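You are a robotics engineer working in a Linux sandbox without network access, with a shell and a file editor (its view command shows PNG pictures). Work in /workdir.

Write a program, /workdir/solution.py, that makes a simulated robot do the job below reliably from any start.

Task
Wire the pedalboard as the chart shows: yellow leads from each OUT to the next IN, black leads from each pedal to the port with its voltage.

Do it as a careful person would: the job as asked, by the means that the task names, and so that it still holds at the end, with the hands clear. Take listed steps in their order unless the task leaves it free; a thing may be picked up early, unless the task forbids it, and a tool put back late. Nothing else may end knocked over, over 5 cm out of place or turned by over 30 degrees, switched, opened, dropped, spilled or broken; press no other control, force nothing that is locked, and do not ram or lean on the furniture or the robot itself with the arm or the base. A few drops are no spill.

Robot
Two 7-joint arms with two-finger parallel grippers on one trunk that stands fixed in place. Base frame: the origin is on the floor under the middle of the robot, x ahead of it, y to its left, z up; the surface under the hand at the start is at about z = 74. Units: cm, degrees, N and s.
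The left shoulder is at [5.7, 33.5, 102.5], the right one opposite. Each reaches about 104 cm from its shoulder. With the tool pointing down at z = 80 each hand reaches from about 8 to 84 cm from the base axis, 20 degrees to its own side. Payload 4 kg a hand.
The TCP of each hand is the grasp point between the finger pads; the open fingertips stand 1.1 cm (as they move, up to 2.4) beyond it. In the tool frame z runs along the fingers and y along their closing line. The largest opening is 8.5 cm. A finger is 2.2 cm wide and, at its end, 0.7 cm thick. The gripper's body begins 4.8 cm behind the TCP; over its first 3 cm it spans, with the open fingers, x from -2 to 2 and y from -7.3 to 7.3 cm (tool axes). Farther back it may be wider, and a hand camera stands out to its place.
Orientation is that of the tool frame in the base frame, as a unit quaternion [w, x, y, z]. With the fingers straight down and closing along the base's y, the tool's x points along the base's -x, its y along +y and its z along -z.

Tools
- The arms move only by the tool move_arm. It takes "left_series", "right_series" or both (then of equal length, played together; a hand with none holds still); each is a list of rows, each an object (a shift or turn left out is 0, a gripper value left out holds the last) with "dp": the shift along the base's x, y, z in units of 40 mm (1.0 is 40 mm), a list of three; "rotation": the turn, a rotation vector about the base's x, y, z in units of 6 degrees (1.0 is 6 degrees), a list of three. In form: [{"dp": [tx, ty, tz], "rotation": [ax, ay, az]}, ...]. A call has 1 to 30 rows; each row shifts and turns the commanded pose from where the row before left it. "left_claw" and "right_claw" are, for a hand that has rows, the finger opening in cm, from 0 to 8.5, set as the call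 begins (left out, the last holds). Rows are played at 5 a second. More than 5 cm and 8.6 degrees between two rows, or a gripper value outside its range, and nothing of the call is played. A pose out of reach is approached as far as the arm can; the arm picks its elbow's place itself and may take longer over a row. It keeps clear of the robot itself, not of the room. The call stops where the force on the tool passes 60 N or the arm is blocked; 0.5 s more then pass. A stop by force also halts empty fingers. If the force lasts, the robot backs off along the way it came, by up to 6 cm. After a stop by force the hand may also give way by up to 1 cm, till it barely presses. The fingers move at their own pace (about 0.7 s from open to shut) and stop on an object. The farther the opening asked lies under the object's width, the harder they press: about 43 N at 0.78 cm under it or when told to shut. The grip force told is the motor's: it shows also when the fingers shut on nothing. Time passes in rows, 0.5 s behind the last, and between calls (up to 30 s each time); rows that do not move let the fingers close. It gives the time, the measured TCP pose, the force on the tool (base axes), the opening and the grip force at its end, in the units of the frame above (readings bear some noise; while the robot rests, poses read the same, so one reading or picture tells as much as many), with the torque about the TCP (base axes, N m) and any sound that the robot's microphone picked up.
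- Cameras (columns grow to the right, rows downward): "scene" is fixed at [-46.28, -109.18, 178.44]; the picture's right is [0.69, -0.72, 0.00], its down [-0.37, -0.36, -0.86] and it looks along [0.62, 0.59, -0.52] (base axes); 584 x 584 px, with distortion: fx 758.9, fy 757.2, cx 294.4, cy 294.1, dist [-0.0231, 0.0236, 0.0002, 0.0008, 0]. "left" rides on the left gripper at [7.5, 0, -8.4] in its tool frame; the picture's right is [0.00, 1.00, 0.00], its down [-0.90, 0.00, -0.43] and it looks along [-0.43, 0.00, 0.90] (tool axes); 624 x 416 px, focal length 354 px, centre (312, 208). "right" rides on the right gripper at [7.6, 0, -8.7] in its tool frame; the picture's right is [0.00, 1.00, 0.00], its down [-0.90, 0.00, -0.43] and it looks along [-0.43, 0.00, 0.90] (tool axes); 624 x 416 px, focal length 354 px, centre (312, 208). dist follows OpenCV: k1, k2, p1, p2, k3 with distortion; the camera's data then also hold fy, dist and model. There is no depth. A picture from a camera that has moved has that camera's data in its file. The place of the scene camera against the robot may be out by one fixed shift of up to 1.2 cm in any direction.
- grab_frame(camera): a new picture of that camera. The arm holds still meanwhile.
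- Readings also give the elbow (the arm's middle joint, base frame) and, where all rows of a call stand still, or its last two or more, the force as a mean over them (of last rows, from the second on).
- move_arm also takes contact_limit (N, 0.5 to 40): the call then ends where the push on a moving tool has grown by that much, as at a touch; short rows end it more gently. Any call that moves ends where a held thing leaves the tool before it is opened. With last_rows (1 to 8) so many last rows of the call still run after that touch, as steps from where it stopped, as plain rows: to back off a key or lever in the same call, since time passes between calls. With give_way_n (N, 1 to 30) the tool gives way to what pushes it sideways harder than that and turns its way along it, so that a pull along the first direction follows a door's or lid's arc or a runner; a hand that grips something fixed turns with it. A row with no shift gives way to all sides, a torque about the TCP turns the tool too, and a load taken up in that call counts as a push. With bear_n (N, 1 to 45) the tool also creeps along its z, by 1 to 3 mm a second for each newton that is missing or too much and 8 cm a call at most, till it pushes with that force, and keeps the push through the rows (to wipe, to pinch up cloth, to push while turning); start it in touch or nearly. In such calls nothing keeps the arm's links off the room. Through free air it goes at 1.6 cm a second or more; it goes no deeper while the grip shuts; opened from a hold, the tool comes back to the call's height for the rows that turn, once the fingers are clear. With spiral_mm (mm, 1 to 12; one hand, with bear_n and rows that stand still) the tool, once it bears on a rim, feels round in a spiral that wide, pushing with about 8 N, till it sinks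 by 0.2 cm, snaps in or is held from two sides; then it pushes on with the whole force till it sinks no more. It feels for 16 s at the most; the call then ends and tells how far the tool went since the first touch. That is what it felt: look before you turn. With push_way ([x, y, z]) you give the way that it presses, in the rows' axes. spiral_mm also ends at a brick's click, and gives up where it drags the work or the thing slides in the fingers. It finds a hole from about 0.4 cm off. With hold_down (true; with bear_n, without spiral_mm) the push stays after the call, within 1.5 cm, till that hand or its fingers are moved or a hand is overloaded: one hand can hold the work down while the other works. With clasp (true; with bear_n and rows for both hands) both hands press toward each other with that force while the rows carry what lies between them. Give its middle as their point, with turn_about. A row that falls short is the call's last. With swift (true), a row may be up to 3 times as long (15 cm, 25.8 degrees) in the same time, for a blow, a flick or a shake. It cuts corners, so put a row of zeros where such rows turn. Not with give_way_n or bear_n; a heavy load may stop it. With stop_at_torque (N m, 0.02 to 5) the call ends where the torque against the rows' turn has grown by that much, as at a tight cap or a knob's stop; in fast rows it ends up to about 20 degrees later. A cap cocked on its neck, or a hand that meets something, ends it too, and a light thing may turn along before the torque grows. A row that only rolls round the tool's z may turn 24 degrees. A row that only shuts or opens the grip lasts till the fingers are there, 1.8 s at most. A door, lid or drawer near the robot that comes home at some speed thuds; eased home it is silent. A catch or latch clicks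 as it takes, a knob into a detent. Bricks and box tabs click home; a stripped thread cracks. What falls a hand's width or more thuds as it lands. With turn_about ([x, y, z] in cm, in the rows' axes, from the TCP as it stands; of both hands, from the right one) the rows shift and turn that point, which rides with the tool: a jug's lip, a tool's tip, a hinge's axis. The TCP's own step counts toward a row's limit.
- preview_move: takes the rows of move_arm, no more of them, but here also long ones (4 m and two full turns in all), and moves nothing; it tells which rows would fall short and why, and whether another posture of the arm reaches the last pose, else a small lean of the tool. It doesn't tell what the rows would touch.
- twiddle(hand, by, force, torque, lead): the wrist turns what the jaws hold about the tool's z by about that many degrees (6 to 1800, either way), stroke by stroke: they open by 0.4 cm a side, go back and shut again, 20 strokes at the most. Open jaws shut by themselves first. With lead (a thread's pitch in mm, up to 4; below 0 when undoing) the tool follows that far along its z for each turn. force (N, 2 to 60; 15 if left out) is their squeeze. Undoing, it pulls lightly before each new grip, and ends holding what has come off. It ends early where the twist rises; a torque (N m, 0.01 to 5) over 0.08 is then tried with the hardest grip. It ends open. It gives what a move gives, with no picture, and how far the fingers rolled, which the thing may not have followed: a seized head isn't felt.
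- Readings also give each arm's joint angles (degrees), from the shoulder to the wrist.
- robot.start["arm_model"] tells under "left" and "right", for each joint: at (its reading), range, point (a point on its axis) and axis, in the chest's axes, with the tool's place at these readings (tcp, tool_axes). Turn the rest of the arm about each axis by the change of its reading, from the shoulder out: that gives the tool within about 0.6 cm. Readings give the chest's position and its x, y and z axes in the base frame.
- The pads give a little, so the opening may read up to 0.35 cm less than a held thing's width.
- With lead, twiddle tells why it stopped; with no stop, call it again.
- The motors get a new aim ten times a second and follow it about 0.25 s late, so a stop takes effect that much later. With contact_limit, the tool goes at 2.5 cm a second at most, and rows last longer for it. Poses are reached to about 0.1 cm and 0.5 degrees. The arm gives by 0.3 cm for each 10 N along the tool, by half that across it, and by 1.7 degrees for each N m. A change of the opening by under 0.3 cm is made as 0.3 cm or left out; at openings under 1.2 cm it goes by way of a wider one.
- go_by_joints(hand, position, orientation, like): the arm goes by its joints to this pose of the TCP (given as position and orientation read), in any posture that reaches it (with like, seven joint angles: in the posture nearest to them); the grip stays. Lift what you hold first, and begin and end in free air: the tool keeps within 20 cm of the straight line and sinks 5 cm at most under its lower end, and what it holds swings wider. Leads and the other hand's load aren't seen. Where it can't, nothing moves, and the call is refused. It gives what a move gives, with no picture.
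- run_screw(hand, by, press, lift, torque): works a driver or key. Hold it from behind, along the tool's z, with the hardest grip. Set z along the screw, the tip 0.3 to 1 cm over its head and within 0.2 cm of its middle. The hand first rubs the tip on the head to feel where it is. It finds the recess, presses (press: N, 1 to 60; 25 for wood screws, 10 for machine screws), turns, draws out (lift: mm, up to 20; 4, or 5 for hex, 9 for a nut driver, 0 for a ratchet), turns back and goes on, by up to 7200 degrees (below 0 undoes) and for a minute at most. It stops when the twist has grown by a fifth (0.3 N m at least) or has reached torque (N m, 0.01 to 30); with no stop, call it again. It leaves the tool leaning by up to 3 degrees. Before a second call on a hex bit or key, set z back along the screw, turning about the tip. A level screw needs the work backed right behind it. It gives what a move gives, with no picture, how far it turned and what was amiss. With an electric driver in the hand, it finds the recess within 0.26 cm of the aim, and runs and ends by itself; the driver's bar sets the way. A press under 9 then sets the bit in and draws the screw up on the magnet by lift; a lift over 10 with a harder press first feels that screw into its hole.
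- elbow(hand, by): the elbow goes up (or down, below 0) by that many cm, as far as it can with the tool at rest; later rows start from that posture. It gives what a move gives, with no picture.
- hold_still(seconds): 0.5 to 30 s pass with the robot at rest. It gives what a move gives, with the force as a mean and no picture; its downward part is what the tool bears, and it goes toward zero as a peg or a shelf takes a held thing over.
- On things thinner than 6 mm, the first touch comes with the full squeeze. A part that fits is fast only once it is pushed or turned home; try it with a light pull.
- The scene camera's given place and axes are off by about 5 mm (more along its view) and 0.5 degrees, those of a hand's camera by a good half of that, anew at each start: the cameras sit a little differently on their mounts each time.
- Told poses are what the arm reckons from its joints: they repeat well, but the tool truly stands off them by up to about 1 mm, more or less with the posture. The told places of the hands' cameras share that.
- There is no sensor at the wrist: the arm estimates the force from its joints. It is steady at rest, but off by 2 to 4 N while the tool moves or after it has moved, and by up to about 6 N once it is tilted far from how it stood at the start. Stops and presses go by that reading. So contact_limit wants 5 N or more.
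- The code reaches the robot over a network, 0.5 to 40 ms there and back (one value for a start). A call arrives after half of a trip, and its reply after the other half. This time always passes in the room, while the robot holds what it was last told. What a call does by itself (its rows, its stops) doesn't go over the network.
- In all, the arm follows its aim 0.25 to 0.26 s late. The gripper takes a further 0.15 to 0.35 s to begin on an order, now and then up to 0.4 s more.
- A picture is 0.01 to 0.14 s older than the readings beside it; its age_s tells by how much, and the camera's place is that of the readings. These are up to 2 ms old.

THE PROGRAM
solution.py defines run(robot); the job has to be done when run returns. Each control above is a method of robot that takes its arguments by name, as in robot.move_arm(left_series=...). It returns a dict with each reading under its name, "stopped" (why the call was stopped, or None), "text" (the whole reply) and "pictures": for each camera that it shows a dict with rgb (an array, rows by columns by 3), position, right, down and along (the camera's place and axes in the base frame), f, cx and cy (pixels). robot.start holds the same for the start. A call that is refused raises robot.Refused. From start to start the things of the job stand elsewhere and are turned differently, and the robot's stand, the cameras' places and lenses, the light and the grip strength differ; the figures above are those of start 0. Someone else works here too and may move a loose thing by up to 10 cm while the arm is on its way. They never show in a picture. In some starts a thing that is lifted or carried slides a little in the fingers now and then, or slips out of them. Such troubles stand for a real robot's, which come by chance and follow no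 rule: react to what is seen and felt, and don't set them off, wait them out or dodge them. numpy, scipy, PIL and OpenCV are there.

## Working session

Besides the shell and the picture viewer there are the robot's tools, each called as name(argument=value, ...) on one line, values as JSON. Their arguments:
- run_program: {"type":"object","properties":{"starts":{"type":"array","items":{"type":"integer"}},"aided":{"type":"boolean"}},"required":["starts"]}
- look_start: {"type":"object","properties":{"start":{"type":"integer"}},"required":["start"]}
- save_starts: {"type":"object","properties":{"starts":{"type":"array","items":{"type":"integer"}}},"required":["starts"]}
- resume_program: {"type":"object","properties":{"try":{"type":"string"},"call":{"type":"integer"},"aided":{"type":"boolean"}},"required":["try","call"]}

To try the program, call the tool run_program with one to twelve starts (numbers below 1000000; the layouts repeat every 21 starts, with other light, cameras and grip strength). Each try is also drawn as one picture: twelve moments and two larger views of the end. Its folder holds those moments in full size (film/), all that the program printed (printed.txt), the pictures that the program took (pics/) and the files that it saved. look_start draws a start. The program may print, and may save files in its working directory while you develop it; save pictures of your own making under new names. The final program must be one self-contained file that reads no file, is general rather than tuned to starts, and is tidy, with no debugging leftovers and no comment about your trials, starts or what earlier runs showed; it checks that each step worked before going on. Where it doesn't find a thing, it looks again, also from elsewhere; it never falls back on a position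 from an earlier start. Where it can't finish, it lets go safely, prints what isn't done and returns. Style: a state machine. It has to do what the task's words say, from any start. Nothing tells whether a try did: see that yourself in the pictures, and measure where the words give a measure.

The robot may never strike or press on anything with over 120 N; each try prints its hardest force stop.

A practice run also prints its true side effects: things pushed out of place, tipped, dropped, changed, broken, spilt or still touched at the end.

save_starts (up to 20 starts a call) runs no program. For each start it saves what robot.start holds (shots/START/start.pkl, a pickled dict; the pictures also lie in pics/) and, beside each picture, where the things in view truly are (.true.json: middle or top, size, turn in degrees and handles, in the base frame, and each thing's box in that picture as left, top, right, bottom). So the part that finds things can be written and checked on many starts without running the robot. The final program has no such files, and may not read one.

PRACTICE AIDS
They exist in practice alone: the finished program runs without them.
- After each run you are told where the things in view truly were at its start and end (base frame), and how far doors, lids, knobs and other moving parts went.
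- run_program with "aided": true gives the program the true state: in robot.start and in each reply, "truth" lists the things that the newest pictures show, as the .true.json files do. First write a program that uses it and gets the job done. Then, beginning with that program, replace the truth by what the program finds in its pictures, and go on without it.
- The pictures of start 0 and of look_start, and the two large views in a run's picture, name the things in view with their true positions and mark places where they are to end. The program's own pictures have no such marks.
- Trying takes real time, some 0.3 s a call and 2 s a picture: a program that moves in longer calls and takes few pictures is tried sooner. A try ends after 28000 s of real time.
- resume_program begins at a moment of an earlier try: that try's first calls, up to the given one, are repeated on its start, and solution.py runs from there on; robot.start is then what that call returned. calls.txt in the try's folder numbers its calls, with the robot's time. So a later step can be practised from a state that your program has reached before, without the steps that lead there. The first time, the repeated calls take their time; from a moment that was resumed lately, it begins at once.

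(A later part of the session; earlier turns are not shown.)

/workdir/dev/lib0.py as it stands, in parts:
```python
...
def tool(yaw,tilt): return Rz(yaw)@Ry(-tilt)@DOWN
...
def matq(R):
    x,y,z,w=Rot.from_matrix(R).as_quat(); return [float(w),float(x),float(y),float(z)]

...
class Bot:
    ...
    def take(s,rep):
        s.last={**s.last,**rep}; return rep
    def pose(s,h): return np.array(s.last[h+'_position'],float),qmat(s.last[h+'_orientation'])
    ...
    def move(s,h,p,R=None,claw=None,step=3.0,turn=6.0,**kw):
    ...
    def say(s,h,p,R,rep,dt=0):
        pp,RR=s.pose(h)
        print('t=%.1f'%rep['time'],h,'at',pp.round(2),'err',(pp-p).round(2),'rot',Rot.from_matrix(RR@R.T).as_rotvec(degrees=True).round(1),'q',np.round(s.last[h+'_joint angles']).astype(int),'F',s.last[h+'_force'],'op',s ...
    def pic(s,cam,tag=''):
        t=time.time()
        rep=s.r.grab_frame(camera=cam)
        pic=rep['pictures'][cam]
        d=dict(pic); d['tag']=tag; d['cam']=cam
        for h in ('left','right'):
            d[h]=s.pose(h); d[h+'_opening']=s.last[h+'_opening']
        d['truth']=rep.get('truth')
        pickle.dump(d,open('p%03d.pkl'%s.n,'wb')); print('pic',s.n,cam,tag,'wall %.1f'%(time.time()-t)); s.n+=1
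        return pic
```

```bash
cd /workdir; ls runs/003_start0 runs/003_start0/pics; grep -v -E '^(left|right|chest)_?[a-z ]*:' runs/003_start0/printed.txt | cut -c1-400 | head -60; head -5 runs/003_start0/calls.txt | cut -c1-300
```

```text
runs/003_start0:
calls.txt
film
film.png
p000.pkl
p001.pkl
p002.pkl
p003.pkl
p004.pkl
p005.pkl
p006.pkl
p007.pkl
p008.pkl
p009.pkl
pics
printed.txt
solution.py

runs/003_start0/pics:
000_left.json
000_left.png
000_right.json
000_right.png
000_scene.json
000_scene.png
002_left.json
002_left.png
004_left.json
004_left.png
006_left.json
006_left.png
009_left.json
009_left.png
012_right.json
012_right.png
015_right.json
015_right.png
017_right.json
017_right.png
019_right.json
019_right.png
020_scene.json
020_scene.png
042_scene.json
042_scene.png
['Refused', 'start']
t=1.7 left at [57.99 20.   91.99] err [-0.01  0.   -0.01] rot [ 0.1 -0.1 -0.1] q [-20  41 -62 100  61  54 115] F [-2.4, -3.0, 0.4] op 8.52 0.1 stop None wall 1.4 []
time: 1.7
left_grasp_force: 0.1
right_grasp_force: 0.0
left joints allow a turn about the tool's z of: [70.0, -360.0]
dict_keys(['stopped', 'text', 'time', 'left_position', 'left_orientation', 'left_force', 'left_moment', 'left_opening', 'left_grasp_force', 'left_joint angles', 'left_elbow', 'right_position', 'right_orientation', 'right_force', 'right_moment', 'right_opening', 'right_grasp_force', 'right_joint angles', 'right_elbow', "left joints allow a turn about the tool's z of", 'chest position', 'chest axes'
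pic 0 left  wall 1.0
t=3.1 left at [63.95 18.02 82.93] err [-0.05  0.02 -0.07] rot [-0.2  0.2 -0. ] q [-12  54 -53  93  70  50 111] F [-1.5, -2.6, 1.5] op 8.52 0.0 stop None wall 1.2 []
pic 1 left  wall 0.9
t=4.5 left at [64.09  8.04 83.07] err [0.09 0.04 0.07] rot [ 0.2 -0.1  0. ] q [  1  57 -52  84  70  56 106] F [-1.3, -2.9, 0.2] op 8.52 0.1 stop None wall 1.0 []
pic 2 left  wall 0.8
t=5.8 left at [63.99 -2.99 82.93] err [-0.01  0.01 -0.07] rot [-0.   0.4  0.1] q [ 15  62 -50  69  67  62 106] F [-0.5, -2.5, 0.2] op 8.52 0.0 stop None wall 0.9 []
pic 3 left  wall 1.1
t=8.9 left at [54.9  29.97 98.04] err [-0.1  -0.03  0.04] rot [-0.2 -0.2 -0.2] q [-44  35 -74 104  51  56 132] F [-0.3, -3.5, -0.4] op 8.52 0.1 stop None wall 1.9 []
t=10.3 right at [ 58.   -14.97  92.06] err [0.   0.03 0.06] rot [ 0.  -0.2 -0.2] q [  5  31 -28  97  36  42 128] F [2.4, 1.1, 1.3] op 8.52 0.0 stop None wall 0.9 []
pic 4 right  wall 0.8
t=12.1 right at [63.99 -2.91 82.96] err [-0.01  0.09 -0.04] rot [-0.2  0.2  0.3] q [ 20  50 -23  78  42  44 119] F [0.4, -1.0, -0.8] op 8.52 0.0 stop None wall 1.1 []
pic 5 right  wall 0.9
t=13.6 right at [ 63.98 -14.1   83.01] err [-0.02 -0.1   0.01] rot [ 0.1 -0.   0. ] q [  8  45 -23  91  44  35 124] F [1.4, 0.8, 0.5] op 8.52 0.0 stop None wall 0.9 []
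pic 6 right  wall 0.6
t=14.9 right at [ 63.98 -23.91  83.06] err [-0.02  0.09  0.06] rot [ 0.2 -0.   0. ] q [ -6  43 -26  97  44  31 133] F [0.2, 0.3, -0.3] op 8.52 0.1 stop None wall 0.9 []
pic 7 right  wall 0.9
pic 8 scene  wall 0.9
t=16.9 right at [ 54.98 -30.06  97.88] err [-0.02 -0.06 -0.12] rot [-0.4  0.1  0.1] q [-27  21 -41 104  26  43 153] F [1.0, -1.5, -0.1] op 8.52 0.1 stop None wall 1.8 []
left 90 every row is in reach
left -90 left hand would fall short: row 11, 12, 13, 14, 15 (row 11: joint 6, 7 at its end (1 is at the shoulder); short by 0.1 cm and 6.0 degrees; another posture of the arm reaches the last pose)
right 90 right hand would fall short: row 11, 12, 13, 14, 15 (row 11: joint 6, 7 at its end (1 is at the shoulder); short by 0.1 cm and 6.0 degrees; another posture of the arm reaches the last pose)
right -90 every row is in reach
time: 26.8
left_grasp_force: 0.1
right_grasp_force: 0.1
t=30.5 left at [54.99 29.97 98.09] err [ 0.04 -0.01  0.01] rot [ 0.1 -0.4  0.7] q [  -7   37  -40   80 -140  -84 -129] F [-0.8, -1.9, 0.3] op 8.52 0.1 stop None wall 4.1 []
t=34.2 left at [54.97 29.98 98.13] err [0.02 0.   0.05] rot [ 0.2 -0.1 -0.2] q [ -43   33  -72  103 -130  -54  -47] F [-0.9, -3.3, 0.7] op 8.52 0.0 stop None wall 3.4 []
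t=37.7 left at [54.93 29.98 98.06] err [-0.02  0.   -0.02] rot [ 0.  -0.1 -0.2] q [ -46   64  -96   82 -131  -86   50] F [0.1, -1.3, -0.4] op 8.52 0.0 stop None wall 3.9 []
t=41.4 left at [54.89 29.93 98.16] err [-0.06 -0.05  0.08] rot [-0.3  0.1  0.2] q [ -43   33  -72  103 -131  -54  -46] F [-0.8, -3.5, 2.1] op 8.52 0.1 stop None wall 3.3 []
time: 51.8
left_grasp_force: 0.1
right_grasp_force: 0.0
t=55.3 right at [ 55.06 -29.97  97.83] err [ 0.    0.07 -0.03] rot [-0.2 -0.1 -0.1] q [ -45   50  -75   82 -150  -74   64] F [1.5, 1.5, 0.3] op 8.52 0.1 stop None wall 3.8 []
t=58.9 right at [ 55.03 -30.07  97.94] err [-0.03 -0.03  0.08] rot [-0.1 -0.3 -0.2] q [ -27   21  -42  104 -153  -43  -28] F [-0.7, 0.1, 0.8] op 8.52 0.0 stop None wall 3.3 []
t=62.4 right at [ 55.09 -29.98  97.67] err [ 0.03  0.06 -0.19] rot [ 0.1 -0.3  0.1] q [   7   32  -14   81 -153  -76 -118] F [1.6, -0.7, 0.1] op 8.52 0.1 stop None wall 3.9 []
t=65.9 right at [ 55.02 -30.05  97.82] err [-0.04 -0.01 -0.04] rot [-0.6  0.1  0. ] q [ -26   21  -41  104 -154  -43  -27] F [0.5, 0.1, -0.1] op 8.52 0.1 stop None wall 3.2 []
pic 9 scene  wall 1.5
1 1.7 s move_arm
2 1.7 s grab_frame
3 3.1 s move_arm
4 3.1 s grab_frame
5 4.5 s move_arm
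```

```bash
cd /workdir; cat > tmp/mp.py <<'E'
import sys,pickle,cv2,numpy as np
# usage: mp.py run cols scale idx...
run=sys.argv[1]; cols=int(sys.argv[2]); sc=float(sys.argv[3]); ims=[]
for i in sys.argv[4:]:
    d=pickle.load(open(f'{run}/p{int(i):03d}.pkl','rb')); im=np.ascontiguousarray(d['rgb'][:,:,::-1])
    if d['cam']!='scene': im=cv2.rotate(im,cv2.ROTATE_180)
    else: im=cv2.resize(im[97:486],(624,416))
    im=cv2.resize(im,None,fx=sc,fy=sc,interpolation=cv2.INTER_CUBIC if sc>1 else cv2.INTER_AREA)
    cv2.putText(im,i+' '+d['cam'][0]+' '+str(d.get('tag','')),(5,18),0,.6,(255,0,255),2); ims.append(im)
while len(ims)%cols: ims.append(np.zeros_like(ims[0]))
cv2.imwrite('tmp/v.png',np.vstack([np.hstack(ims[i:i+cols]) for i in range(0,len(ims),cols)]))
E
python3 tmp/mp.py runs/003_start0 3 1 0 1 2 3 4 5 6 7 8
```

```text
(no output)
```

View /workdir/tmp/v.png

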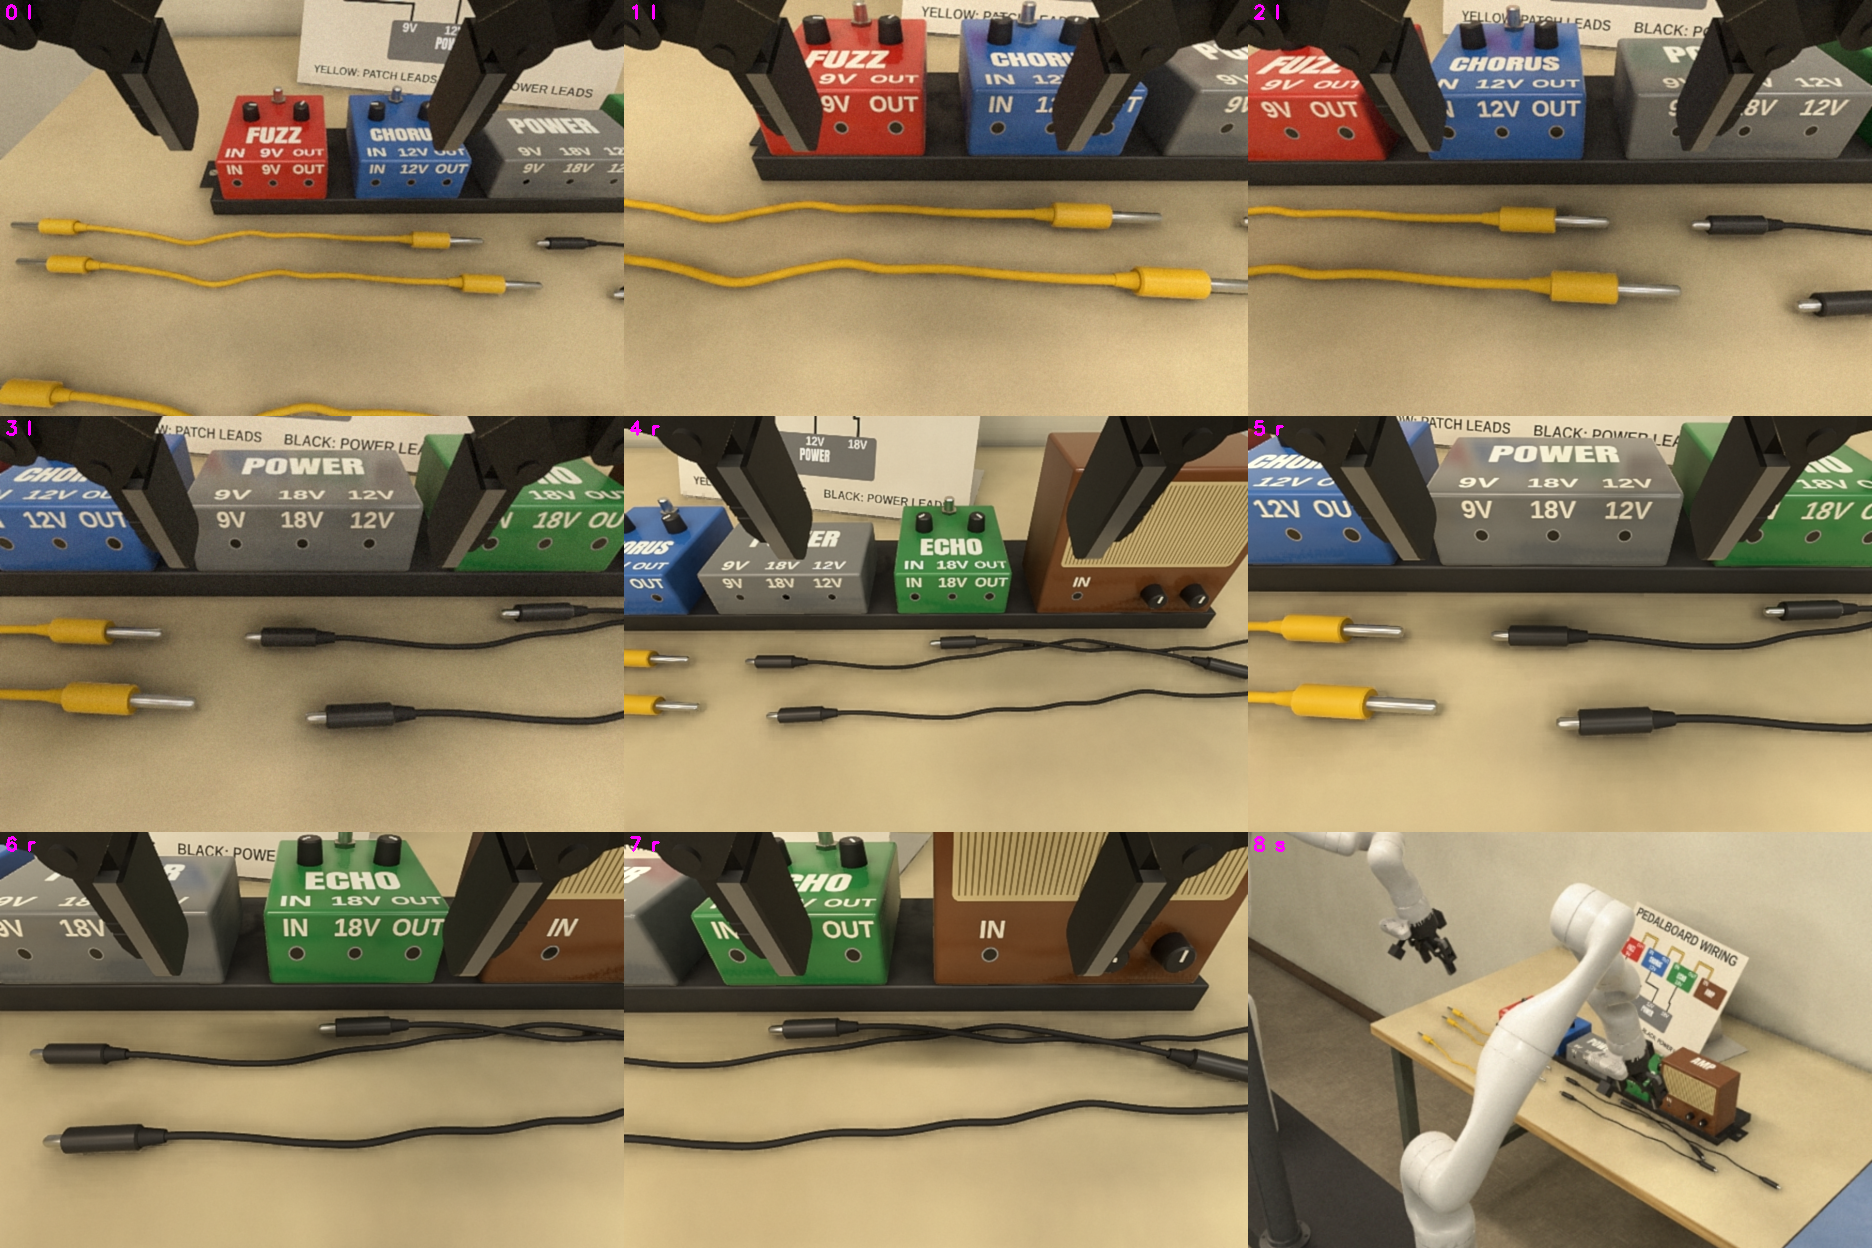

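```bash
cd /workdir; cat > tmp/geo.py <<'E'
import pickle,cv2,numpy as np
def load(run,i): return pickle.load(open(f'{run}/p{i:03d}.pkl','rb'))
def ray(d,u,v):
    r=d['along']+d['right']*(u+.5-d['cx'])/d['f']+d['down']*(v+.5-d['cy'])/d['f']; return r/np.linalg.norm(r)
def proj(d,P):
    Q=P-d['position']; z=Q@d['along']; return d['f']*(Q@d['right'])/z+d['cx']-.5, d['f']*(Q@d['down'])/z+d['cy']-.5
def tri(obs):
    A=np.zeros((3,3));b=np.zeros(3)
    for o,r in obs:
        M=np.eye(3)-np.outer(r,r);A+=M;b+=M@o
    return np.linalg.solve(A,b)
def hole(d,u,v,r=9):
    g=d['rgb'].max(2).astype(float); u,v=int(u),int(v)
    w=g[v-r:v+r+1,u-r:u+r+1]; w4=cv2.resize(w,None,fx=4,fy=4,interpolation=cv2.INTER_CUBIC)
    lo=np.percentile(w4[4*r-8:4*r+12,4*r-8:4*r+12],30); hi=np.percentile(w4,70)
    n,l,st,c=cv2.connectedComponentsWithStats((w4<(lo+hi)/2).astype(np.uint8))
    k=l[4*r+2,4*r+2]; return u-r+(c[k][0]+.5)/4-.5, v-r+(c[k][1]+.5)/4-.5, st[k][2]/4
if __name__=='__main__':
    run='runs/003_start0'
    O={'F_9':[(0,273,183),(1,841,128),(2,1292,133)],'F_out':[(0,309,183),(1,895,128),(2,1346,133)],'C_in':[(0,375,183),(1,997,128),(2,1447,133)],
    'C_12':[(0,411,183),(2,1502,133),(3,60,543)],'C_out':[(0,447,183),(2,1557,133),(3,114,543)],'P9':[(0,527,182),(1,1227,128),(3,235,543)],'P18':[(2,1745,131),(3,302,543)],'P12':[(2,1812,131),(3,369,543)],
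    'rP9':[(4,740,597),(5,1481,535)],'rP18':[(4,786,597),(5,1553,535),(6,96,953)],'rP12':[(4,832,597),(5,1625,535)],'E_in':[(4,914,597),(6,296,953),(7,737,955)],'E18':[(4,952,597),(5,1813,537),(6,355,953)],'E_out':[(4,989,597),(6,412,953),(7,853,955)],'A':[(4,1077,596),(6,550,953),(7,990,955)]}
    for k,os in O.items():
        obs=[];S=[]
        for i,u,v in os:
            d=load(run,i); u,v,s=hole(d,623-u%624,415-v%416); obs.append((d['position'],ray(d,u,v))); S.append((d,u,v,s))
        P=tri(obs); print(k,P.round(2),[np.round(np.array(proj(d,P))-(u,v),1).tolist() for d,u,v,s in S],[round(s*((P-d['position'])@d['along'])/d['f'],2) for d,u,v,s in S])
    d=load(run,3); print({k:v for k,v in d.items() if k not in('rgb','truth')})
E
python3 tmp/geo.py
```

```text
Traceback (most recent call last):
  File "/workdir/tmp/geo.py", line 26, in <module>
    d=load(run,i); u,v,s=hole(d,623-u%624,415-v%416); obs.append((d['position'],ray(d,u,v))); S.append((d,u,v,s))
                                                                                ~~~^^^^^^^
  File "/workdir/tmp/geo.py", line 4, in ray
    r=d['along']+d['right']*(u+.5-d['cx'])/d['f']+d['down']*(v+.5-d['cy'])/d['f']; return r/np.linalg.norm(r)
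                 ~~~~~~~~~~^^~~~~~~~~~~~~~
TypeError: can't multiply sequence by non-int of type 'numpy.float64'
```

```bash
cd /workdir; python3 - <<'E'
import re
s=open('tmp/geo.py').read()
s=s.replace("def load(run,i): return pickle.load(open(f'{run}/p{i:03d}.pkl','rb'))","def load(run,i):\n    d=pickle.load(open(f'{run}/p{i:03d}.pkl','rb'))\n    for k in ('position','right','down','along'): d[k]=np.array(d[k],float)\n    return d")
open('tmp/geo.py','w').write(s)
E
python3 tmp/geo.py
```

```text
Traceback (most recent call last):
  File "/workdir/tmp/geo.py", line 29, in <module>
    d=load(run,i); u,v,s=hole(d,623-u%624,415-v%416); obs.append((d['position'],ray(d,u,v))); S.append((d,u,v,s))
  File "/workdir/tmp/geo.py", line 4, in load
    for k in ('position','right','down','along'): d[k]=np.array(d[k],float)
                                                       ~~~~~~~~^^^^^^^^^^^^
ValueError: setting an array element with a sequence. The requested array has an inhomogeneous shape after 2 dimensions. The detected shape was (2, 3) + inhomogeneous part.
```

```bash
cd /workdir; sed -i "s/d\[h\]=s.pose(h); d\[h+'_opening'\]/d['pose_'+h]=s.pose(h); d[h+'_opening']/" dev/lib0.py; python3 - <<'E'
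s=open('tmp/geo.py').read()
s=s.replace("    for k in ('position','right','down','along'): d[k]","    if isinstance(d['right'],tuple): d['pose_right']=d['right']; d['pose_left']=d['left']; d['right']=np.cross(d['down'],d['along'])\n    for k in ('position','right','down','along'): d[k]")
open('tmp/geo.py','w').write(s)
E
python3 tmp/geo.py
```

```text
F_9 [71.4  23.37 77.35] [[-0.3, 0.4], [0.5, -0.5], [0.0, -0.1]] [np.float64(0.61), np.float64(0.64), np.float64(0.71)]
F_out [71.41 20.27 77.35] [[-0.4, 0.4], [0.5, -0.6], [0.1, -0.1]] [np.float64(0.65), np.float64(0.74), np.float64(0.77)]
C_in [71.1  14.55 77.57] [[-0.3, -0.1], [0.5, -0.1], [-0.0, 0.2]] [np.float64(0.71), np.float64(0.7), np.float64(0.88)]
C_12 [71.46 11.38 77.31] [[-0.1, 0.3], [0.2, -0.5], [-0.0, 0.0]] [np.float64(0.63), np.float64(0.61), np.float64(0.68)]
C_out [71.46  8.27 77.31] [[-0.2, 0.3], [0.2, -0.3], [-0.1, -0.1]] [np.float64(0.7), np.float64(0.69), np.float64(0.74)]
P9 [71.47  1.36 77.33] [[-0.3, 0.3], [0.4, -0.6], [0.1, 0.1]] [np.float64(0.56), np.float64(0.69), np.float64(0.58)]
P18 [71.48 -2.45 77.33] [[0.0, -0.2], [-0.0, 0.2]] [np.float64(0.6), np.float64(0.56)]
P12 [71.49 -6.26 77.33] [[-0.0, -0.1], [-0.0, 0.1]] [np.float64(0.66), np.float64(0.58)]
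rP9 [70.57  1.26 78.54] [[0.3, 0.3], [-0.3, -0.6]] [np.float64(0.62), np.float64(0.61)]
rP18 [70.62 -2.54 78.51] [[0.2, 0.3], [-0.2, -0.9], [0.1, 0.4]] [np.float64(0.56), np.float64(0.61), np.float64(0.67)]
rP12 [70.62 -6.35 78.53] [[0.2, 0.4], [-0.2, -0.7]] [np.float64(0.58), np.float64(0.6)]
E_in [ 70.55 -13.28  78.54] [[-0.0, -0.1], [0.1, -0.1], [-0.0, 0.2]] [np.float64(0.64), np.float64(0.71), np.float64(0.75)]
E18 [ 70.65 -16.38  78.52] [[-0.0, 0.3], [-0.1, -0.8], [0.2, 0.4]] [np.float64(0.56), np.float64(0.68), np.float64(0.59)]
E_out [ 70.57 -19.47  78.55] [[-0.1, -0.1], [0.1, 0.0], [-0.0, 0.1]] [np.float64(0.67), np.float64(0.71), np.float64(0.71)]
A [ 70.59 -26.78  78.55] [[-0.0, -0.0], [0.0, -0.0], [-0.0, 0.1]] [np.float64(0.67), np.float64(0.76), np.float64(0.69)]
{'position': array([53.95, -3.03, 88.35]), 'right': array([-2.262300e-03,  9.999818e-01, -4.265000e-04]), 'down': array([0.7064, 0.0019, 0.7078]), 'along': array([ 0.7078,  0.0013, -0.7064]), 'f': 354.4, 'cx': 312.0, 'cy': 208.0, 'age_s': 0.019, 'tag': '', 'cam': 'left', 'left': (array([63.99, -2.99, 82.93]), array([[-9.42147437e-01, -1.97172329e-03,  3.35192959e-01],
       [-1.97172329e-03,  9.99997998e-01,  3.40297420e-04],
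       [-3.35192959e-01, -3.40297420e-04, -9.42149439e-01]])), 'left_opening': 8.52, 'right_opening': 8.52, 'pose_right': (array([ 52.24, -15.14, 102.48]), array([[-0.999998,  0.002   ,  0.      ],
       [ 0.002   ,  0.999998,  0.      ],
       [ 0.      ,  0.      , -1.      ]])), 'pose_left': (array([63.99, -2.99, 82.93]), array([[-9.42147437e-01, -1.97172329e-03,  3.35192959e-01],
       [-1.97172329e-03,  9.99997998e-01,  3.40297420e-04],
       [-3.35192959e-01, -3.40297420e-04, -9.42149439e-01]]))}
```

```bash
cd /workdir; cat >> dev/lib0.py <<'E'
def flip(b,h):
    p,R=b.pose(h)
    q=np.array(b.last[h+'_joint angles']); q[4]-=180*np.sign(q[4]); q[5]*=-1; q[6]-=180*np.sign(q[6])
    rep=b.take(b.r.go_by_joints(hand=h,position=p.tolist(),orientation=matq(R),like=q.tolist())); b.say(h,p,R,rep)
def view(target,yaw,tilt,dist,row=180):
    R=tool(yaw,tilt); a=math.atan((row-208)/354.4)+math.atan2(.4307,.9025)
    ray=R@np.array([-math.sin(a),0,math.cos(a)])
    return np.array(target)-dist*ray-R@np.array([7.5,0,-8.4]),R
def plugs(pic):
    return [(t['name'],t['centre'],t['yaw'],t['tilt']) for t in pic if 'plug' in t['name']]
E
cat > dev/e2.py <<'E'
def run(robot):
    b=Bot(robot)
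    b.move('left',[50,28,100],tool(0,10)); flip(b,'left')
    b.move('right',[50,-28,100],tool(0,10)); flip(b,'right')
    for h,y,s in (('left',13,1),('right',-14,-1)):
        for yaw,tilt,dist in ((0,20,30),(-35,25,24),(0,45,24),(35,25,24),(0,0,27),(0,25,22)):
            p,R=view([71,y,78],yaw,tilt,dist,row=230)
            b.move(h,p,R); b.pic(h,'cal')
        b.move(h,[56,s*30,95],tool(0,10))
    b.move('left',[58.5,22,78],tool(0,0),claw=0)
    rep=b.move('left',[58.5,22,75],tool(0,0),step=.2,contact_limit=6); 
    print(b.take(robot.hold_still(seconds=.5))['left_force'],b.pose('left')[0])
    b.move('left',[58.5,22,79],tool(0,20),claw=1.4)
    rep=b.move('left',[58.5,22,75],tool(0,20),step=.2,contact_limit=6)
    print(b.take(robot.hold_still(seconds=.5))['left_force'],b.pose('left')[0])
    b.move('left',[58.5,22,79],tool(0,20),claw=3)
    rep=b.move('left',[58.5,22,75],tool(0,20),step=.2,contact_limit=6)
    print(b.take(robot.hold_still(seconds=.5))['left_force'],b.pose('left')[0])
    b.move('left',[58.5,15,85],tool(0,20),claw=3)
    b.move('right',[58,-14,83],tool(90,50)); b.pic('right','side')
    b.move('right',[56,-25,92],tool(0,20))
    yaw=-94; d=np.array([math.cos(math.radians(yaw)),math.sin(math.radians(yaw)),0])
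    c=np.array([62.6,6.0,74.7])-1.2*d
    R=tool(yaw,20); p=c-R@[0,0,2.15]
    b.move('left',p+[0,0,5],R); b.pic('left','hover')
    b.move('left',p,R,step=1.5); b.pic('left','down')
    b.move('left',p,R,claw=0); b.pic('left','shut')
    b.move('left',p+[0,0,5],R,step=1.5); b.pic('left','up'); b.pic('scene')
E
cat dev/lib0.py dev/e2.py > solution.py
```

```text
(no output)
```

run_program(starts=[0], aided=true)

```text
start 0: the program ran to its end; ended at 88 s after 52 calls; force stops 0; side effects: pb lead b is still touched; picture: runs/004_start0/film.png
truly, at the start (base frame, cm): patch lead middle [53.7, 21.0, 74.4]; patch plug middle [55.0, 38.3, 74.7], turned -4.0 degrees; patch plug middle [52.5, 3.7, 74.7], turned -4.0 degrees; patch lead middle [68.0, 26.3, 74.4]; patch plug middle [68.9, 43.6, 74.7], turned -3.0 degrees; patch plug middle [67.1, 8.9, 74.7], turned -3.0 degrees; patch lead middle [63.7, 23.3, 74.4]; patch plug middle [64.8, 40.6, 74.7], turned -4.0 degrees; patch plug middle [62.6, 6.0, 74.7], turned -4.0 degrees; power lead middle [67.6, -20.1, 74.3]; power plug middle [66.8, -1.7, 74.5], turned 0.0 degrees; power plug middle [65.9, -38.2, 74.6], turned -19.0 degrees; power lead middle [68.5, -35.3, 74.3]; power plug middle [68.8, -16.8, 74.6], turned 1.0 degrees; power plug middle [68.2, -53.9, 74.5], turned -1.0 degrees; power lead middle [62.8, -23.7, 74.3]
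truly, at the end (base frame, cm): patch lead middle [53.7, 21.0, 74.4]; patch plug middle [52.5, 3.7, 74.7], turned -4.0 degrees; patch lead middle [68.0, 26.3, 74.4]; patch plug middle [67.1, 8.9, 74.7], turned -3.0 degrees; patch lead middle [63.7, 22.9, 76.5]; patch plug middle [62.6, 6.0, 79.7], turned -4.0 degrees; power lead middle [67.6, -20.1, 74.3]; power plug middle [66.8, -1.7, 74.5], turned 0.0 degrees; power plug middle [65.9, -38.2, 74.6], turned -19.0 degrees; power lead middle [68.5, -35.3, 74.3]; power plug middle [68.8, -16.8, 74.6], turned 1.0 degrees; power plug middle [68.2, -53.9, 74.5], turned -1.0 degrees; power lead middle [62.8, -23.7, 74.3]; power plug middle [61.8, -5.1, 74.6], turned 3.0 degrees; power plug middle [63.7, -42.2, 74.6], turned 3.0 degrees; wiring chart middle [103.1, -0.5, 87.3], turned -103.0 degrees
row's line, as far along as the tool got wall 2.7 []
[0.5, -2.6, 2.6] [58.52 22.02 76.38]
t=61.4 left at [58.5  22.   78.99] err [ 0.    0.   -0.01] rot [-0.  -0.1  0.1] q [-23  61 -64 108 -91 -55 -84] F [-0.4, -3.7, -0.1] op 1.41 0.1 stop None wall 2.0 []
t=64.9 left at [58.53 21.97 76.64] err [ 0.03 -0.03  1.64] rot [-0.  -0.   0.1] q [-22  62 -61 108 -88 -53 -87] F [0.0, -2.7, 0.3] op 1.41 0.1 stop stopped in row 15 (left hand): the force on the tool changed by as much as was asked; the commanded pose now lies on the row's line, as far along as the tool got wall 2.8 []
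[0.2, -3.0, -0.1] [58.54 21.97 76.64]
t=67.1 left at [58.46 22.04 79.02] err [-0.04  0.04  0.02] rot [-0.1 -0.1 -0.4] q [-23  60 -63 108 -91 -54 -83] F [-0.3, -2.8, -0.7] op 3.0 0.1 stop None wall 1.6 []
t=70.5 left at [58.47 22.04 76.58] err [-0.03  0.04  1.58] rot [-0.1  0.3 -0.1] q [-22  62 -61 108 -88 -53 -86] F [1.6, -3.8, 1.3] op 3.0 0.1 stop stopped in row 15 (left hand): the force on the tool changed by as much as was asked; the commanded pose now lies on the row's line, as far along as the tool got wall 2.7 []
[1.8, -3.8, 1.2] [58.48 22.05 76.58]
t=72.8 left at [58.43 15.   84.98] err [-0.07  0.   -0.02] rot [ 0.2 -0.   0. ] q [ -14   56  -68  100 -101  -61  -82] F [-0.2, -1.7, -0.7] op 3.0 0.0 stop None wall 1.8 []
t=76.7 right at [ 57.99 -14.03  82.9 ] err [-0.01 -0.03 -0.1 ] rot [-0.2 -0.   0.1] q [  5  53  17  91 -70  72 -37] F [0.8, 3.7, 5.5] op 8.52 0.1 stop None wall 3.2 []
pic 12 right side wall 1.7
t=80.6 right at [ 56.06 -25.04  92.14] err [ 0.06 -0.04  0.14] rot [ 0.  -0.1  0. ] q [  54   33   64  109  -47   42 -148] F [0.5, 0.1, 0.2] op 8.52 0.0 stop None wall 3.2 []
t=84.4 left at [62.77  7.93 81.68] err [ 0.03 -0.   -0.04] rot [ 0.  -0.1  0.1] q [ -14   80  -86   70 -113  -74   40] F [-1.3, 0.0, -0.1] op 3.0 0.0 stop None wall 3.2 []
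pic 13 left hover wall 1.3
t=85.7 left at [62.76  7.95 76.62] err [ 0.02  0.02 -0.1 ] rot [ 0.1 -0.   0.1] q [ -15   84  -83   72 -111  -70   40] F [-0.1, -1.5, 2.1] op 3.0 0.2 stop None wall 1.1 []
pic 14 left down wall 0.8
t=86.9 left at [62.75  7.95 76.8 ] err [0.01 0.02 0.08] rot [ 0.1 -0.   0.1] q [ -15   84  -83   72 -111  -70   40] F [-1.2, -0.8, 1.0] op 1.41 42.7 stop None wall 1.5 []
pic 15 left shut wall 0.9
t=88.2 left at [62.72  7.94 81.78] err [-0.02  0.01  0.06] rot [-0.1  0.2 -0.2] q [ -14   80  -86   70 -114  -74   41] F [-0.5, -2.5, -1.3] op 1.41 43.4 stop None wall 2.5 []
pic 16 left up wall 0.9
pic 17 scene  wall 0.9
```

```bash
cd /workdir; cut -c1-190 runs/004_start0/printed.txt | grep -v '^pic' | head -22; python3 tmp/mp.py runs/004_start0 3 1 1 2 3 12 13 14 15 16 17
```

```text
t=0.9 left at [49.94 28.01 99.97] err [-0.06  0.01 -0.03] rot [0.1 0.2 0. ] q [-42  35 -78  98  42  70 135] F [0.7, -3.8, -0.4] op 8.52 0.1 stop None wall 0.8 []
t=12.4 left at [49.93 27.99 99.96] err [-0.01 -0.02 -0.01] rot [ 0.4  0.1 -0.1] q [ -41   33  -76   98 -140  -68  -44] F [-0.1, -2.5, -0.3] op 8.52 0.0 stop None wall 0.0 []
t=14.1 right at [ 49.93 -28.01  99.97] err [-0.07 -0.01 -0.03] rot [-0.1 -0.1  0.1] q [-22  18 -38  99  16  58 158] F [0.5, 1.4, 0.7] op 8.52 0.1 stop None wall 2.3 []
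t=24.8 right at [ 49.93 -27.99  99.96] err [ 0.    0.02 -0.01] rot [-0.2 -0.  -0. ] q [ -22   18  -38   99 -164  -58  -22] F [1.8, 0.2, 2.1] op 8.52 0.0 stop None wall 0.0 []
t=26.8 left at [58.28 13.02 92.3 ] err [ 0.02  0.02 -0.03] rot [-0.6 -0.   0.1] q [  -9   42  -59   95 -120  -57  -70] F [-1.0, -4.0, 0.6] op 8.52 0.0 stop None wall 2.6 []
t=28.5 left at [63.61 18.24 87.71] err [0.05 0.03 0.07] rot [-0.1 -0.3 -0.1] q [ -28   55  -67   96 -114  -44  -26] F [-1.6, -3.4, 0.1] op 8.52 0.0 stop None wall 1.6 []
t=31.0 left at [59.14 13.07 83.83] err [-0.03  0.07 -0.12] rot [0.1 0.1 0. ] q [  -3   54  -54  120  -61  -63 -128] F [-1.6, -3.1, -1.1] op 8.52 0.1 stop None wall 2.3 []
t=33.0 left at [63.51  7.74 87.64] err [-0.05 -0.05 -0.  ] rot [-0.2  0.2  0. ] q [   9   59  -58   74 -106  -80 -108] F [-1.2, -2.5, -0.1] op 8.52 0.1 stop None wall 1.8 []
t=35.2 left at [65.35 13.05 93.19] err [-0.03  0.05 -0.01] rot [ 0.  -0.1  0.2] q [  -2   64  -72   51 -121  -94  -45] F [0.0, -2.5, 0.6] op 8.52 0.0 stop None wall 2.0 []
t=36.7 left at [63.56 12.96 86.61] err [ 0.03 -0.04  0.14] rot [ 0.2 -0.1  0. ] q [-11  57 -66  94 -97 -62 -81] F [0.1, -3.8, 0.2] op 8.52 0.0 stop None wall 1.5 []
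t=38.6 left at [55.97 29.97 94.98] err [-0.03 -0.03 -0.02] rot [-0.1 -0.3 -0.4] q [ -39   51  -82   94 -121  -75  -51] F [0.2, -3.9, 0.9] op 8.52 0.0 stop None wall 1.8 []
t=41.1 right at [ 58.3  -14.16  92.39] err [ 0.04 -0.16  0.06] rot [ 0.  -0.  -0.1] q [   6   32  -28   96 -144  -43  -52] F [0.4, 3.0, -1.2] op 8.52 0.1 stop None wall 2.1 []
t=43.0 right at [63.57 -8.68 87.66] err [0.01 0.11 0.02] rot [0.1 0.  0.1] q [  28   46  -11   76 -141  -56  -92] F [1.0, 0.1, 2.1] op 8.52 0.1 stop None wall 1.6 []
t=45.7 right at [ 59.15 -14.01  83.98] err [-0.02 -0.01  0.03] rot [ 0.  -0.1 -0.1] q [  32   38    0  122  -47  -30 -161] F [1.0, 0.8, 0.1] op 8.52 0.1 stop None wall 2.3 []
t=48.3 right at [ 63.59 -19.09  87.56] err [ 0.03  0.12 -0.08] rot [0.  0.2 0.2] q [   5   35   -4   97  -20   27 -136] F [-0.2, 0.6, 1.2] op 8.52 0.1 stop None wall 2.1 []
t=50.8 right at [ 65.29 -13.96  93.18] err [-0.09  0.04 -0.02] rot [ 0.1 -0.1 -0.1] q [  38   56   57   55  -44   88 -175] F [0.0, 0.8, 1.1] op 8.52 0.1 stop None wall 2.2 []
t=52.3 right at [ 63.58 -14.03  86.55] err [ 0.05 -0.03  0.08] rot [-0.3  0.2  0.2] q [  56   48   57   97  -56   37 -158] F [1.9, 0.3, -0.9] op 8.52 0.0 stop None wall 1.4 []
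t=54.2 right at [ 55.94 -29.98  95.06] err [-0.06  0.02  0.06] rot [0.3 0.  0. ] q [  44   35   64   97  -39   61 -150] F [1.3, 0.2, 0.3] op 8.52 0.0 stop None wall 1.8 []
t=56.1 left at [58.53 21.97 78.04] err [ 0.03 -0.03  0.04] rot [0.  0.2 0.1] q [ -20   69  -68   85 -114  -72  -57] F [0.3, -1.1, 2.2] op 0.0 33.4 stop None wall 2.6 []
t=58.9 left at [58.5  22.03 76.38] err [0.   0.03 1.38] rot [0.  0.1 0.1] q [ -20   70  -67   85 -113  -70  -58] F [0.2, -2.5, 3.1] op 0.0 33.5 stop stopped in row 12 (left hand): the force 
[0.5, -2.6, 2.6] [58.52 22.02 76.38]
t=61.4 left at [58.5  22.   78.99] err [ 0.    0.   -0.01] rot [-0.  -0.1  0.1] q [-23  61 -64 108 -91 -55 -84] F [-0.4, -3.7, -0.1] op 1.41 0.1 stop None wall 2.0 []
```

View /workdir/tmp/v.png

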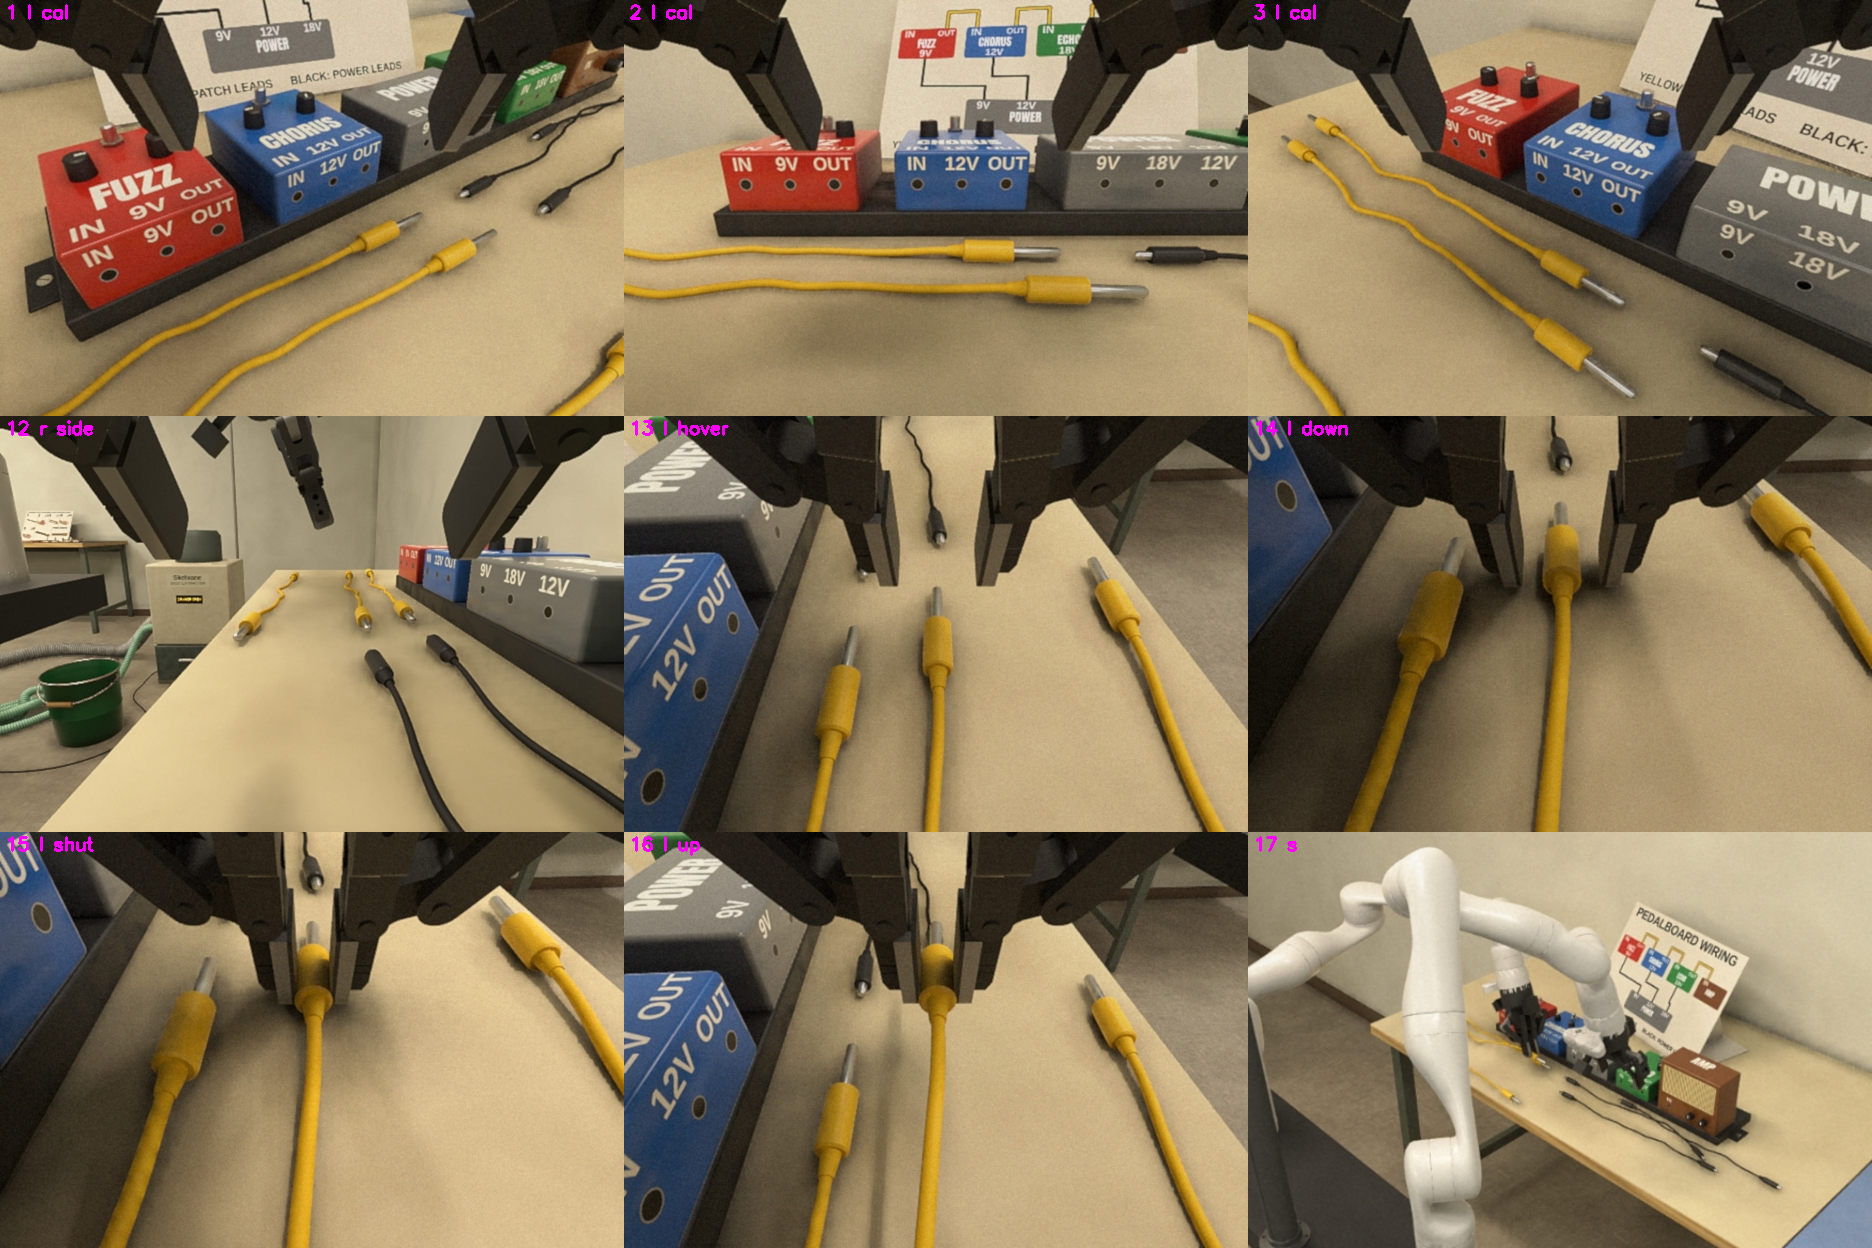

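```bash
cd /workdir; cat > tmp/ba.py <<'E'
import sys; sys.path.insert(0,'tmp')
from geo import *
from scipy.optimize import least_squares
from scipy.spatial.transform import Rotation as Rot
run='runs/004_start0'
ys=[26.47,23.37,20.27,14.48,11.38,8.27,1.32,-2.49,-6.3,-13.2,-16.3,-19.4,-26.7]
rad=[.36,.3,.36,.36,.3,.36,.3,.3,.3,.36,.3,.36,.36]
def patch(d,P,half=1.6,res=.04):
    g=np.arange(-half,half+res/2,res); Y,Z=np.meshgrid(-g,-g)
    Q=np.stack([np.zeros_like(Y),Y,Z],-1)+P; u,v=proj(d,Q)
    ok=(u.min()>0)&(u.max()<623)&(v.min()>0)&(v.max()<415)
    return cv2.remap(d['rgb'].astype(np.float32),u.astype(np.float32),v.astype(np.float32),cv2.INTER_CUBIC),g,ok
def find(d,P,r):
    im,g,ok=patch(d,P); res=g[1]-g[0]
    if not ok: return None
    val=im.max(2); n=int((r+.3)/res); yy,xx=np.mgrid[-n:n+1,-n:n+1]*res; rr=np.hypot(xx,yy)
    T=np.clip((rr-r)/.08+.5,0,1).astype(np.float32)
    s=cv2.matchTemplate(val,T,cv2.TM_CCOEFF_NORMED); _,m,_,(i,j)=cv2.minMaxLoc(s)
    if m<.75 or not(0<i<s.shape[1]-1 and 0<j<s.shape[0]-1): return None
    par=lambda a,b,c:.5*(a-c)/(a-2*b+c)
    x=g[0]+(i+n+par(*s[j,i-1:i+2]))*res; y=g[0]+(j+n+par(*s[j-1:j+2,i]))*res
    return np.array(proj(d,P+[0,-x,-y])),m
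for cam,idx,x0,z0 in (('left',range(0,6),71.45,77.35),('right',range(6,12),70.6,78.5)):
    obs=[]
    for i in idx:
        d=load(run,i)
        for k,y in enumerate(ys):
            f=find(d,np.array([x0,y,z0]),rad[k])
            if f: obs.append((i,k,f[0],d))
    print(cam,[(i,k) for i,k,_,_ in obs])
    ks=[k for k in range(13) if sum(o[1]==k for o in obs)>=2]; obs=[o for o in obs if o[1] in ks]
    for free in ([],[6],[6,7,8,9]):
        def res(x):
            c=np.zeros(10); c[:6]=x[:6]; c[free]=x[6:6+len(free)]; P=x[6+len(free):].reshape(-1,3); out=[]
            for i,k,uv,d in obs:
                A=np.array([d['right'],d['down'],d['along']]); q=Rot.from_rotvec(np.radians(c[3:6])).apply(A@(P[ks.index(k)]-d['position'])-c[:3])
                xy=q[:2]/q[2]; xy=xy*(1+c[7]*(xy@xy))
                out+=list(xy*d['f']*(1+c[6])+[311.5+c[8],207.5+c[9]]-uv)
            return np.array(out)
        x=np.r_[np.zeros(6+len(free)),np.array([[x0,ys[k],z0] for k in ks]).ravel()]
        r=least_squares(res,x,loss='soft_l1',f_scale=.5); print(free,'rms',np.sqrt(np.mean(r.fun**2)).round(2),'cam',r.x[:6+len(free)].round(3)); print('   ',r.x[6+len(free):].reshape(-1,3).round(2).tolist())
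    for i in idx: print(i,r.fun.reshape(-1,2)[[o[0]==i for o in obs]].mean(0).round(2),end='; ')
    print()
E
python3 tmp/ba.py
```

```text
left [(0, 0), (0, 1), (0, 2), (0, 3), (0, 4), (0, 5), (0, 6), (0, 7), (0, 8), (1, 0), (1, 1), (1, 2), (1, 3), (1, 4), (1, 5), (1, 6), (1, 9), (1, 10), (1, 11), (2, 0), (2, 1), (2, 2), (2, 3), (2, 4), (2, 5), (2, 6), (2, 7), (2, 8), (3, 1), (3, 2), (3, 3), (3, 4), (3, 5), (3, 6), (4, 0), (4, 1), (4, 2), (4, 3), (4, 4), (4, 5), (4, 6), (4, 7), (4, 8), (5, 0), (5, 1), (5, 2), (5, 3), (5, 4), (5, 5), (5, 6), (5, 7)]
[] rms 0.39 cam [ 0.067 -0.165 -1.002  0.188 -0.063 -0.398]
    [[70.6, 26.51, 78.11], [70.57, 23.42, 78.11], [70.57, 20.33, 78.09], [70.56, 14.56, 78.06], [70.56, 11.47, 78.04], [70.55, 8.38, 78.01], [70.55, 1.49, 77.98], [70.54, -2.3, 77.94], [70.53, -6.08, 77.94]]
[6] rms 0.37 cam [ 0.051 -0.122 -0.889  0.303 -0.125 -0.455  0.026]
    [[70.69, 26.17, 78.11], [70.63, 23.14, 78.14], [70.61, 20.13, 78.13], [70.59, 14.52, 78.1], [70.59, 11.53, 78.08], [70.59, 8.53, 78.05], [70.62, 1.82, 77.97], [70.57, -1.83, 77.96], [70.56, -5.5, 77.95]]
[6, 7, 8, 9] rms 0.31 cam [-5.1000e-02 -2.4500e-01 -9.6100e-01  1.1031e+01 -1.3670e+00 -5.1100e-01
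  1.6600e-01  1.0000e-03  8.5990e+00  7.3503e+01]
    [[70.7, 24.64, 78.06], [70.66, 21.93, 78.07], [70.64, 19.26, 78.06], [70.62, 14.29, 78.03], [70.63, 11.66, 78.01], [70.63, 9.04, 77.98], [70.68, 3.2, 77.9], [70.62, 0.06, 77.9], [70.6, -3.09, 77.89]]
0 [ 0.04 -0.04]; 1 [-0.24 -0.13]; 2 [0.43 0.12]; 3 [-0.24 -0.68]; 4 [0.01 0.13]; 5 [-0.09  0.28]; 
right [(6, 5), (6, 6), (6, 7), (6, 8), (6, 9), (6, 10), (6, 11), (6, 12), (7, 7), (7, 8), (7, 9), (7, 10), (7, 11), (8, 6), (8, 7), (8, 8), (8, 9), (8, 10), (8, 11), (8, 12), (9, 0), (9, 1), (9, 2), (9, 3), (9, 4), (9, 7), (9, 8), (9, 9), (9, 10), (9, 11), (9, 12), (10, 6), (10, 7), (10, 8), (10, 9), (10, 10), (10, 11), (10, 12), (11, 6), (11, 7), (11, 8), (11, 9), (11, 10), (11, 11), (11, 12)]
[] rms 0.1 cam [ 0.064 -0.051  0.674 -0.005  0.068  0.064]
    [[70.82, 1.2, 78.13], [70.85, -2.57, 78.13], [70.86, -6.34, 78.14], [70.86, -13.19, 78.16], [70.88, -16.27, 78.16], [70.87, -19.34, 78.17], [70.89, -26.59, 78.19]]
[6] rms 0.1 cam [ 0.064 -0.053  0.672 -0.007  0.068  0.062 -0.001]
    [[70.82, 1.21, 78.13], [70.85, -2.56, 78.13], [70.86, -6.34, 78.14], [70.86, -13.19, 78.16], [70.88, -16.27, 78.16], [70.87, -19.35, 78.17], [70.89, -26.59, 78.19]]
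[6, 7, 8, 9] rms 0.08 cam [ 3.4000e-02 -2.2000e-02  7.0200e-01  4.4900e+00  2.1800e-01  3.8000e-02
  5.6000e-02 -3.0000e-03 -1.3410e+00  2.8461e+01]
    [[70.83, 0.4, 78.13], [70.85, -3.18, 78.14], [70.86, -6.75, 78.14], [70.87, -13.24, 78.15], [70.89, -16.16, 78.16], [70.88, -19.08, 78.17], [70.87, -25.96, 78.19]]
6 [0.01 0.  ]; 7 [-0.01 -0.04]; 8 [-0.   -0.06]; 9 [0.08 0.  ]; 10 [-0.04  0.03]; 11 [-0.02  0.05]; 
```

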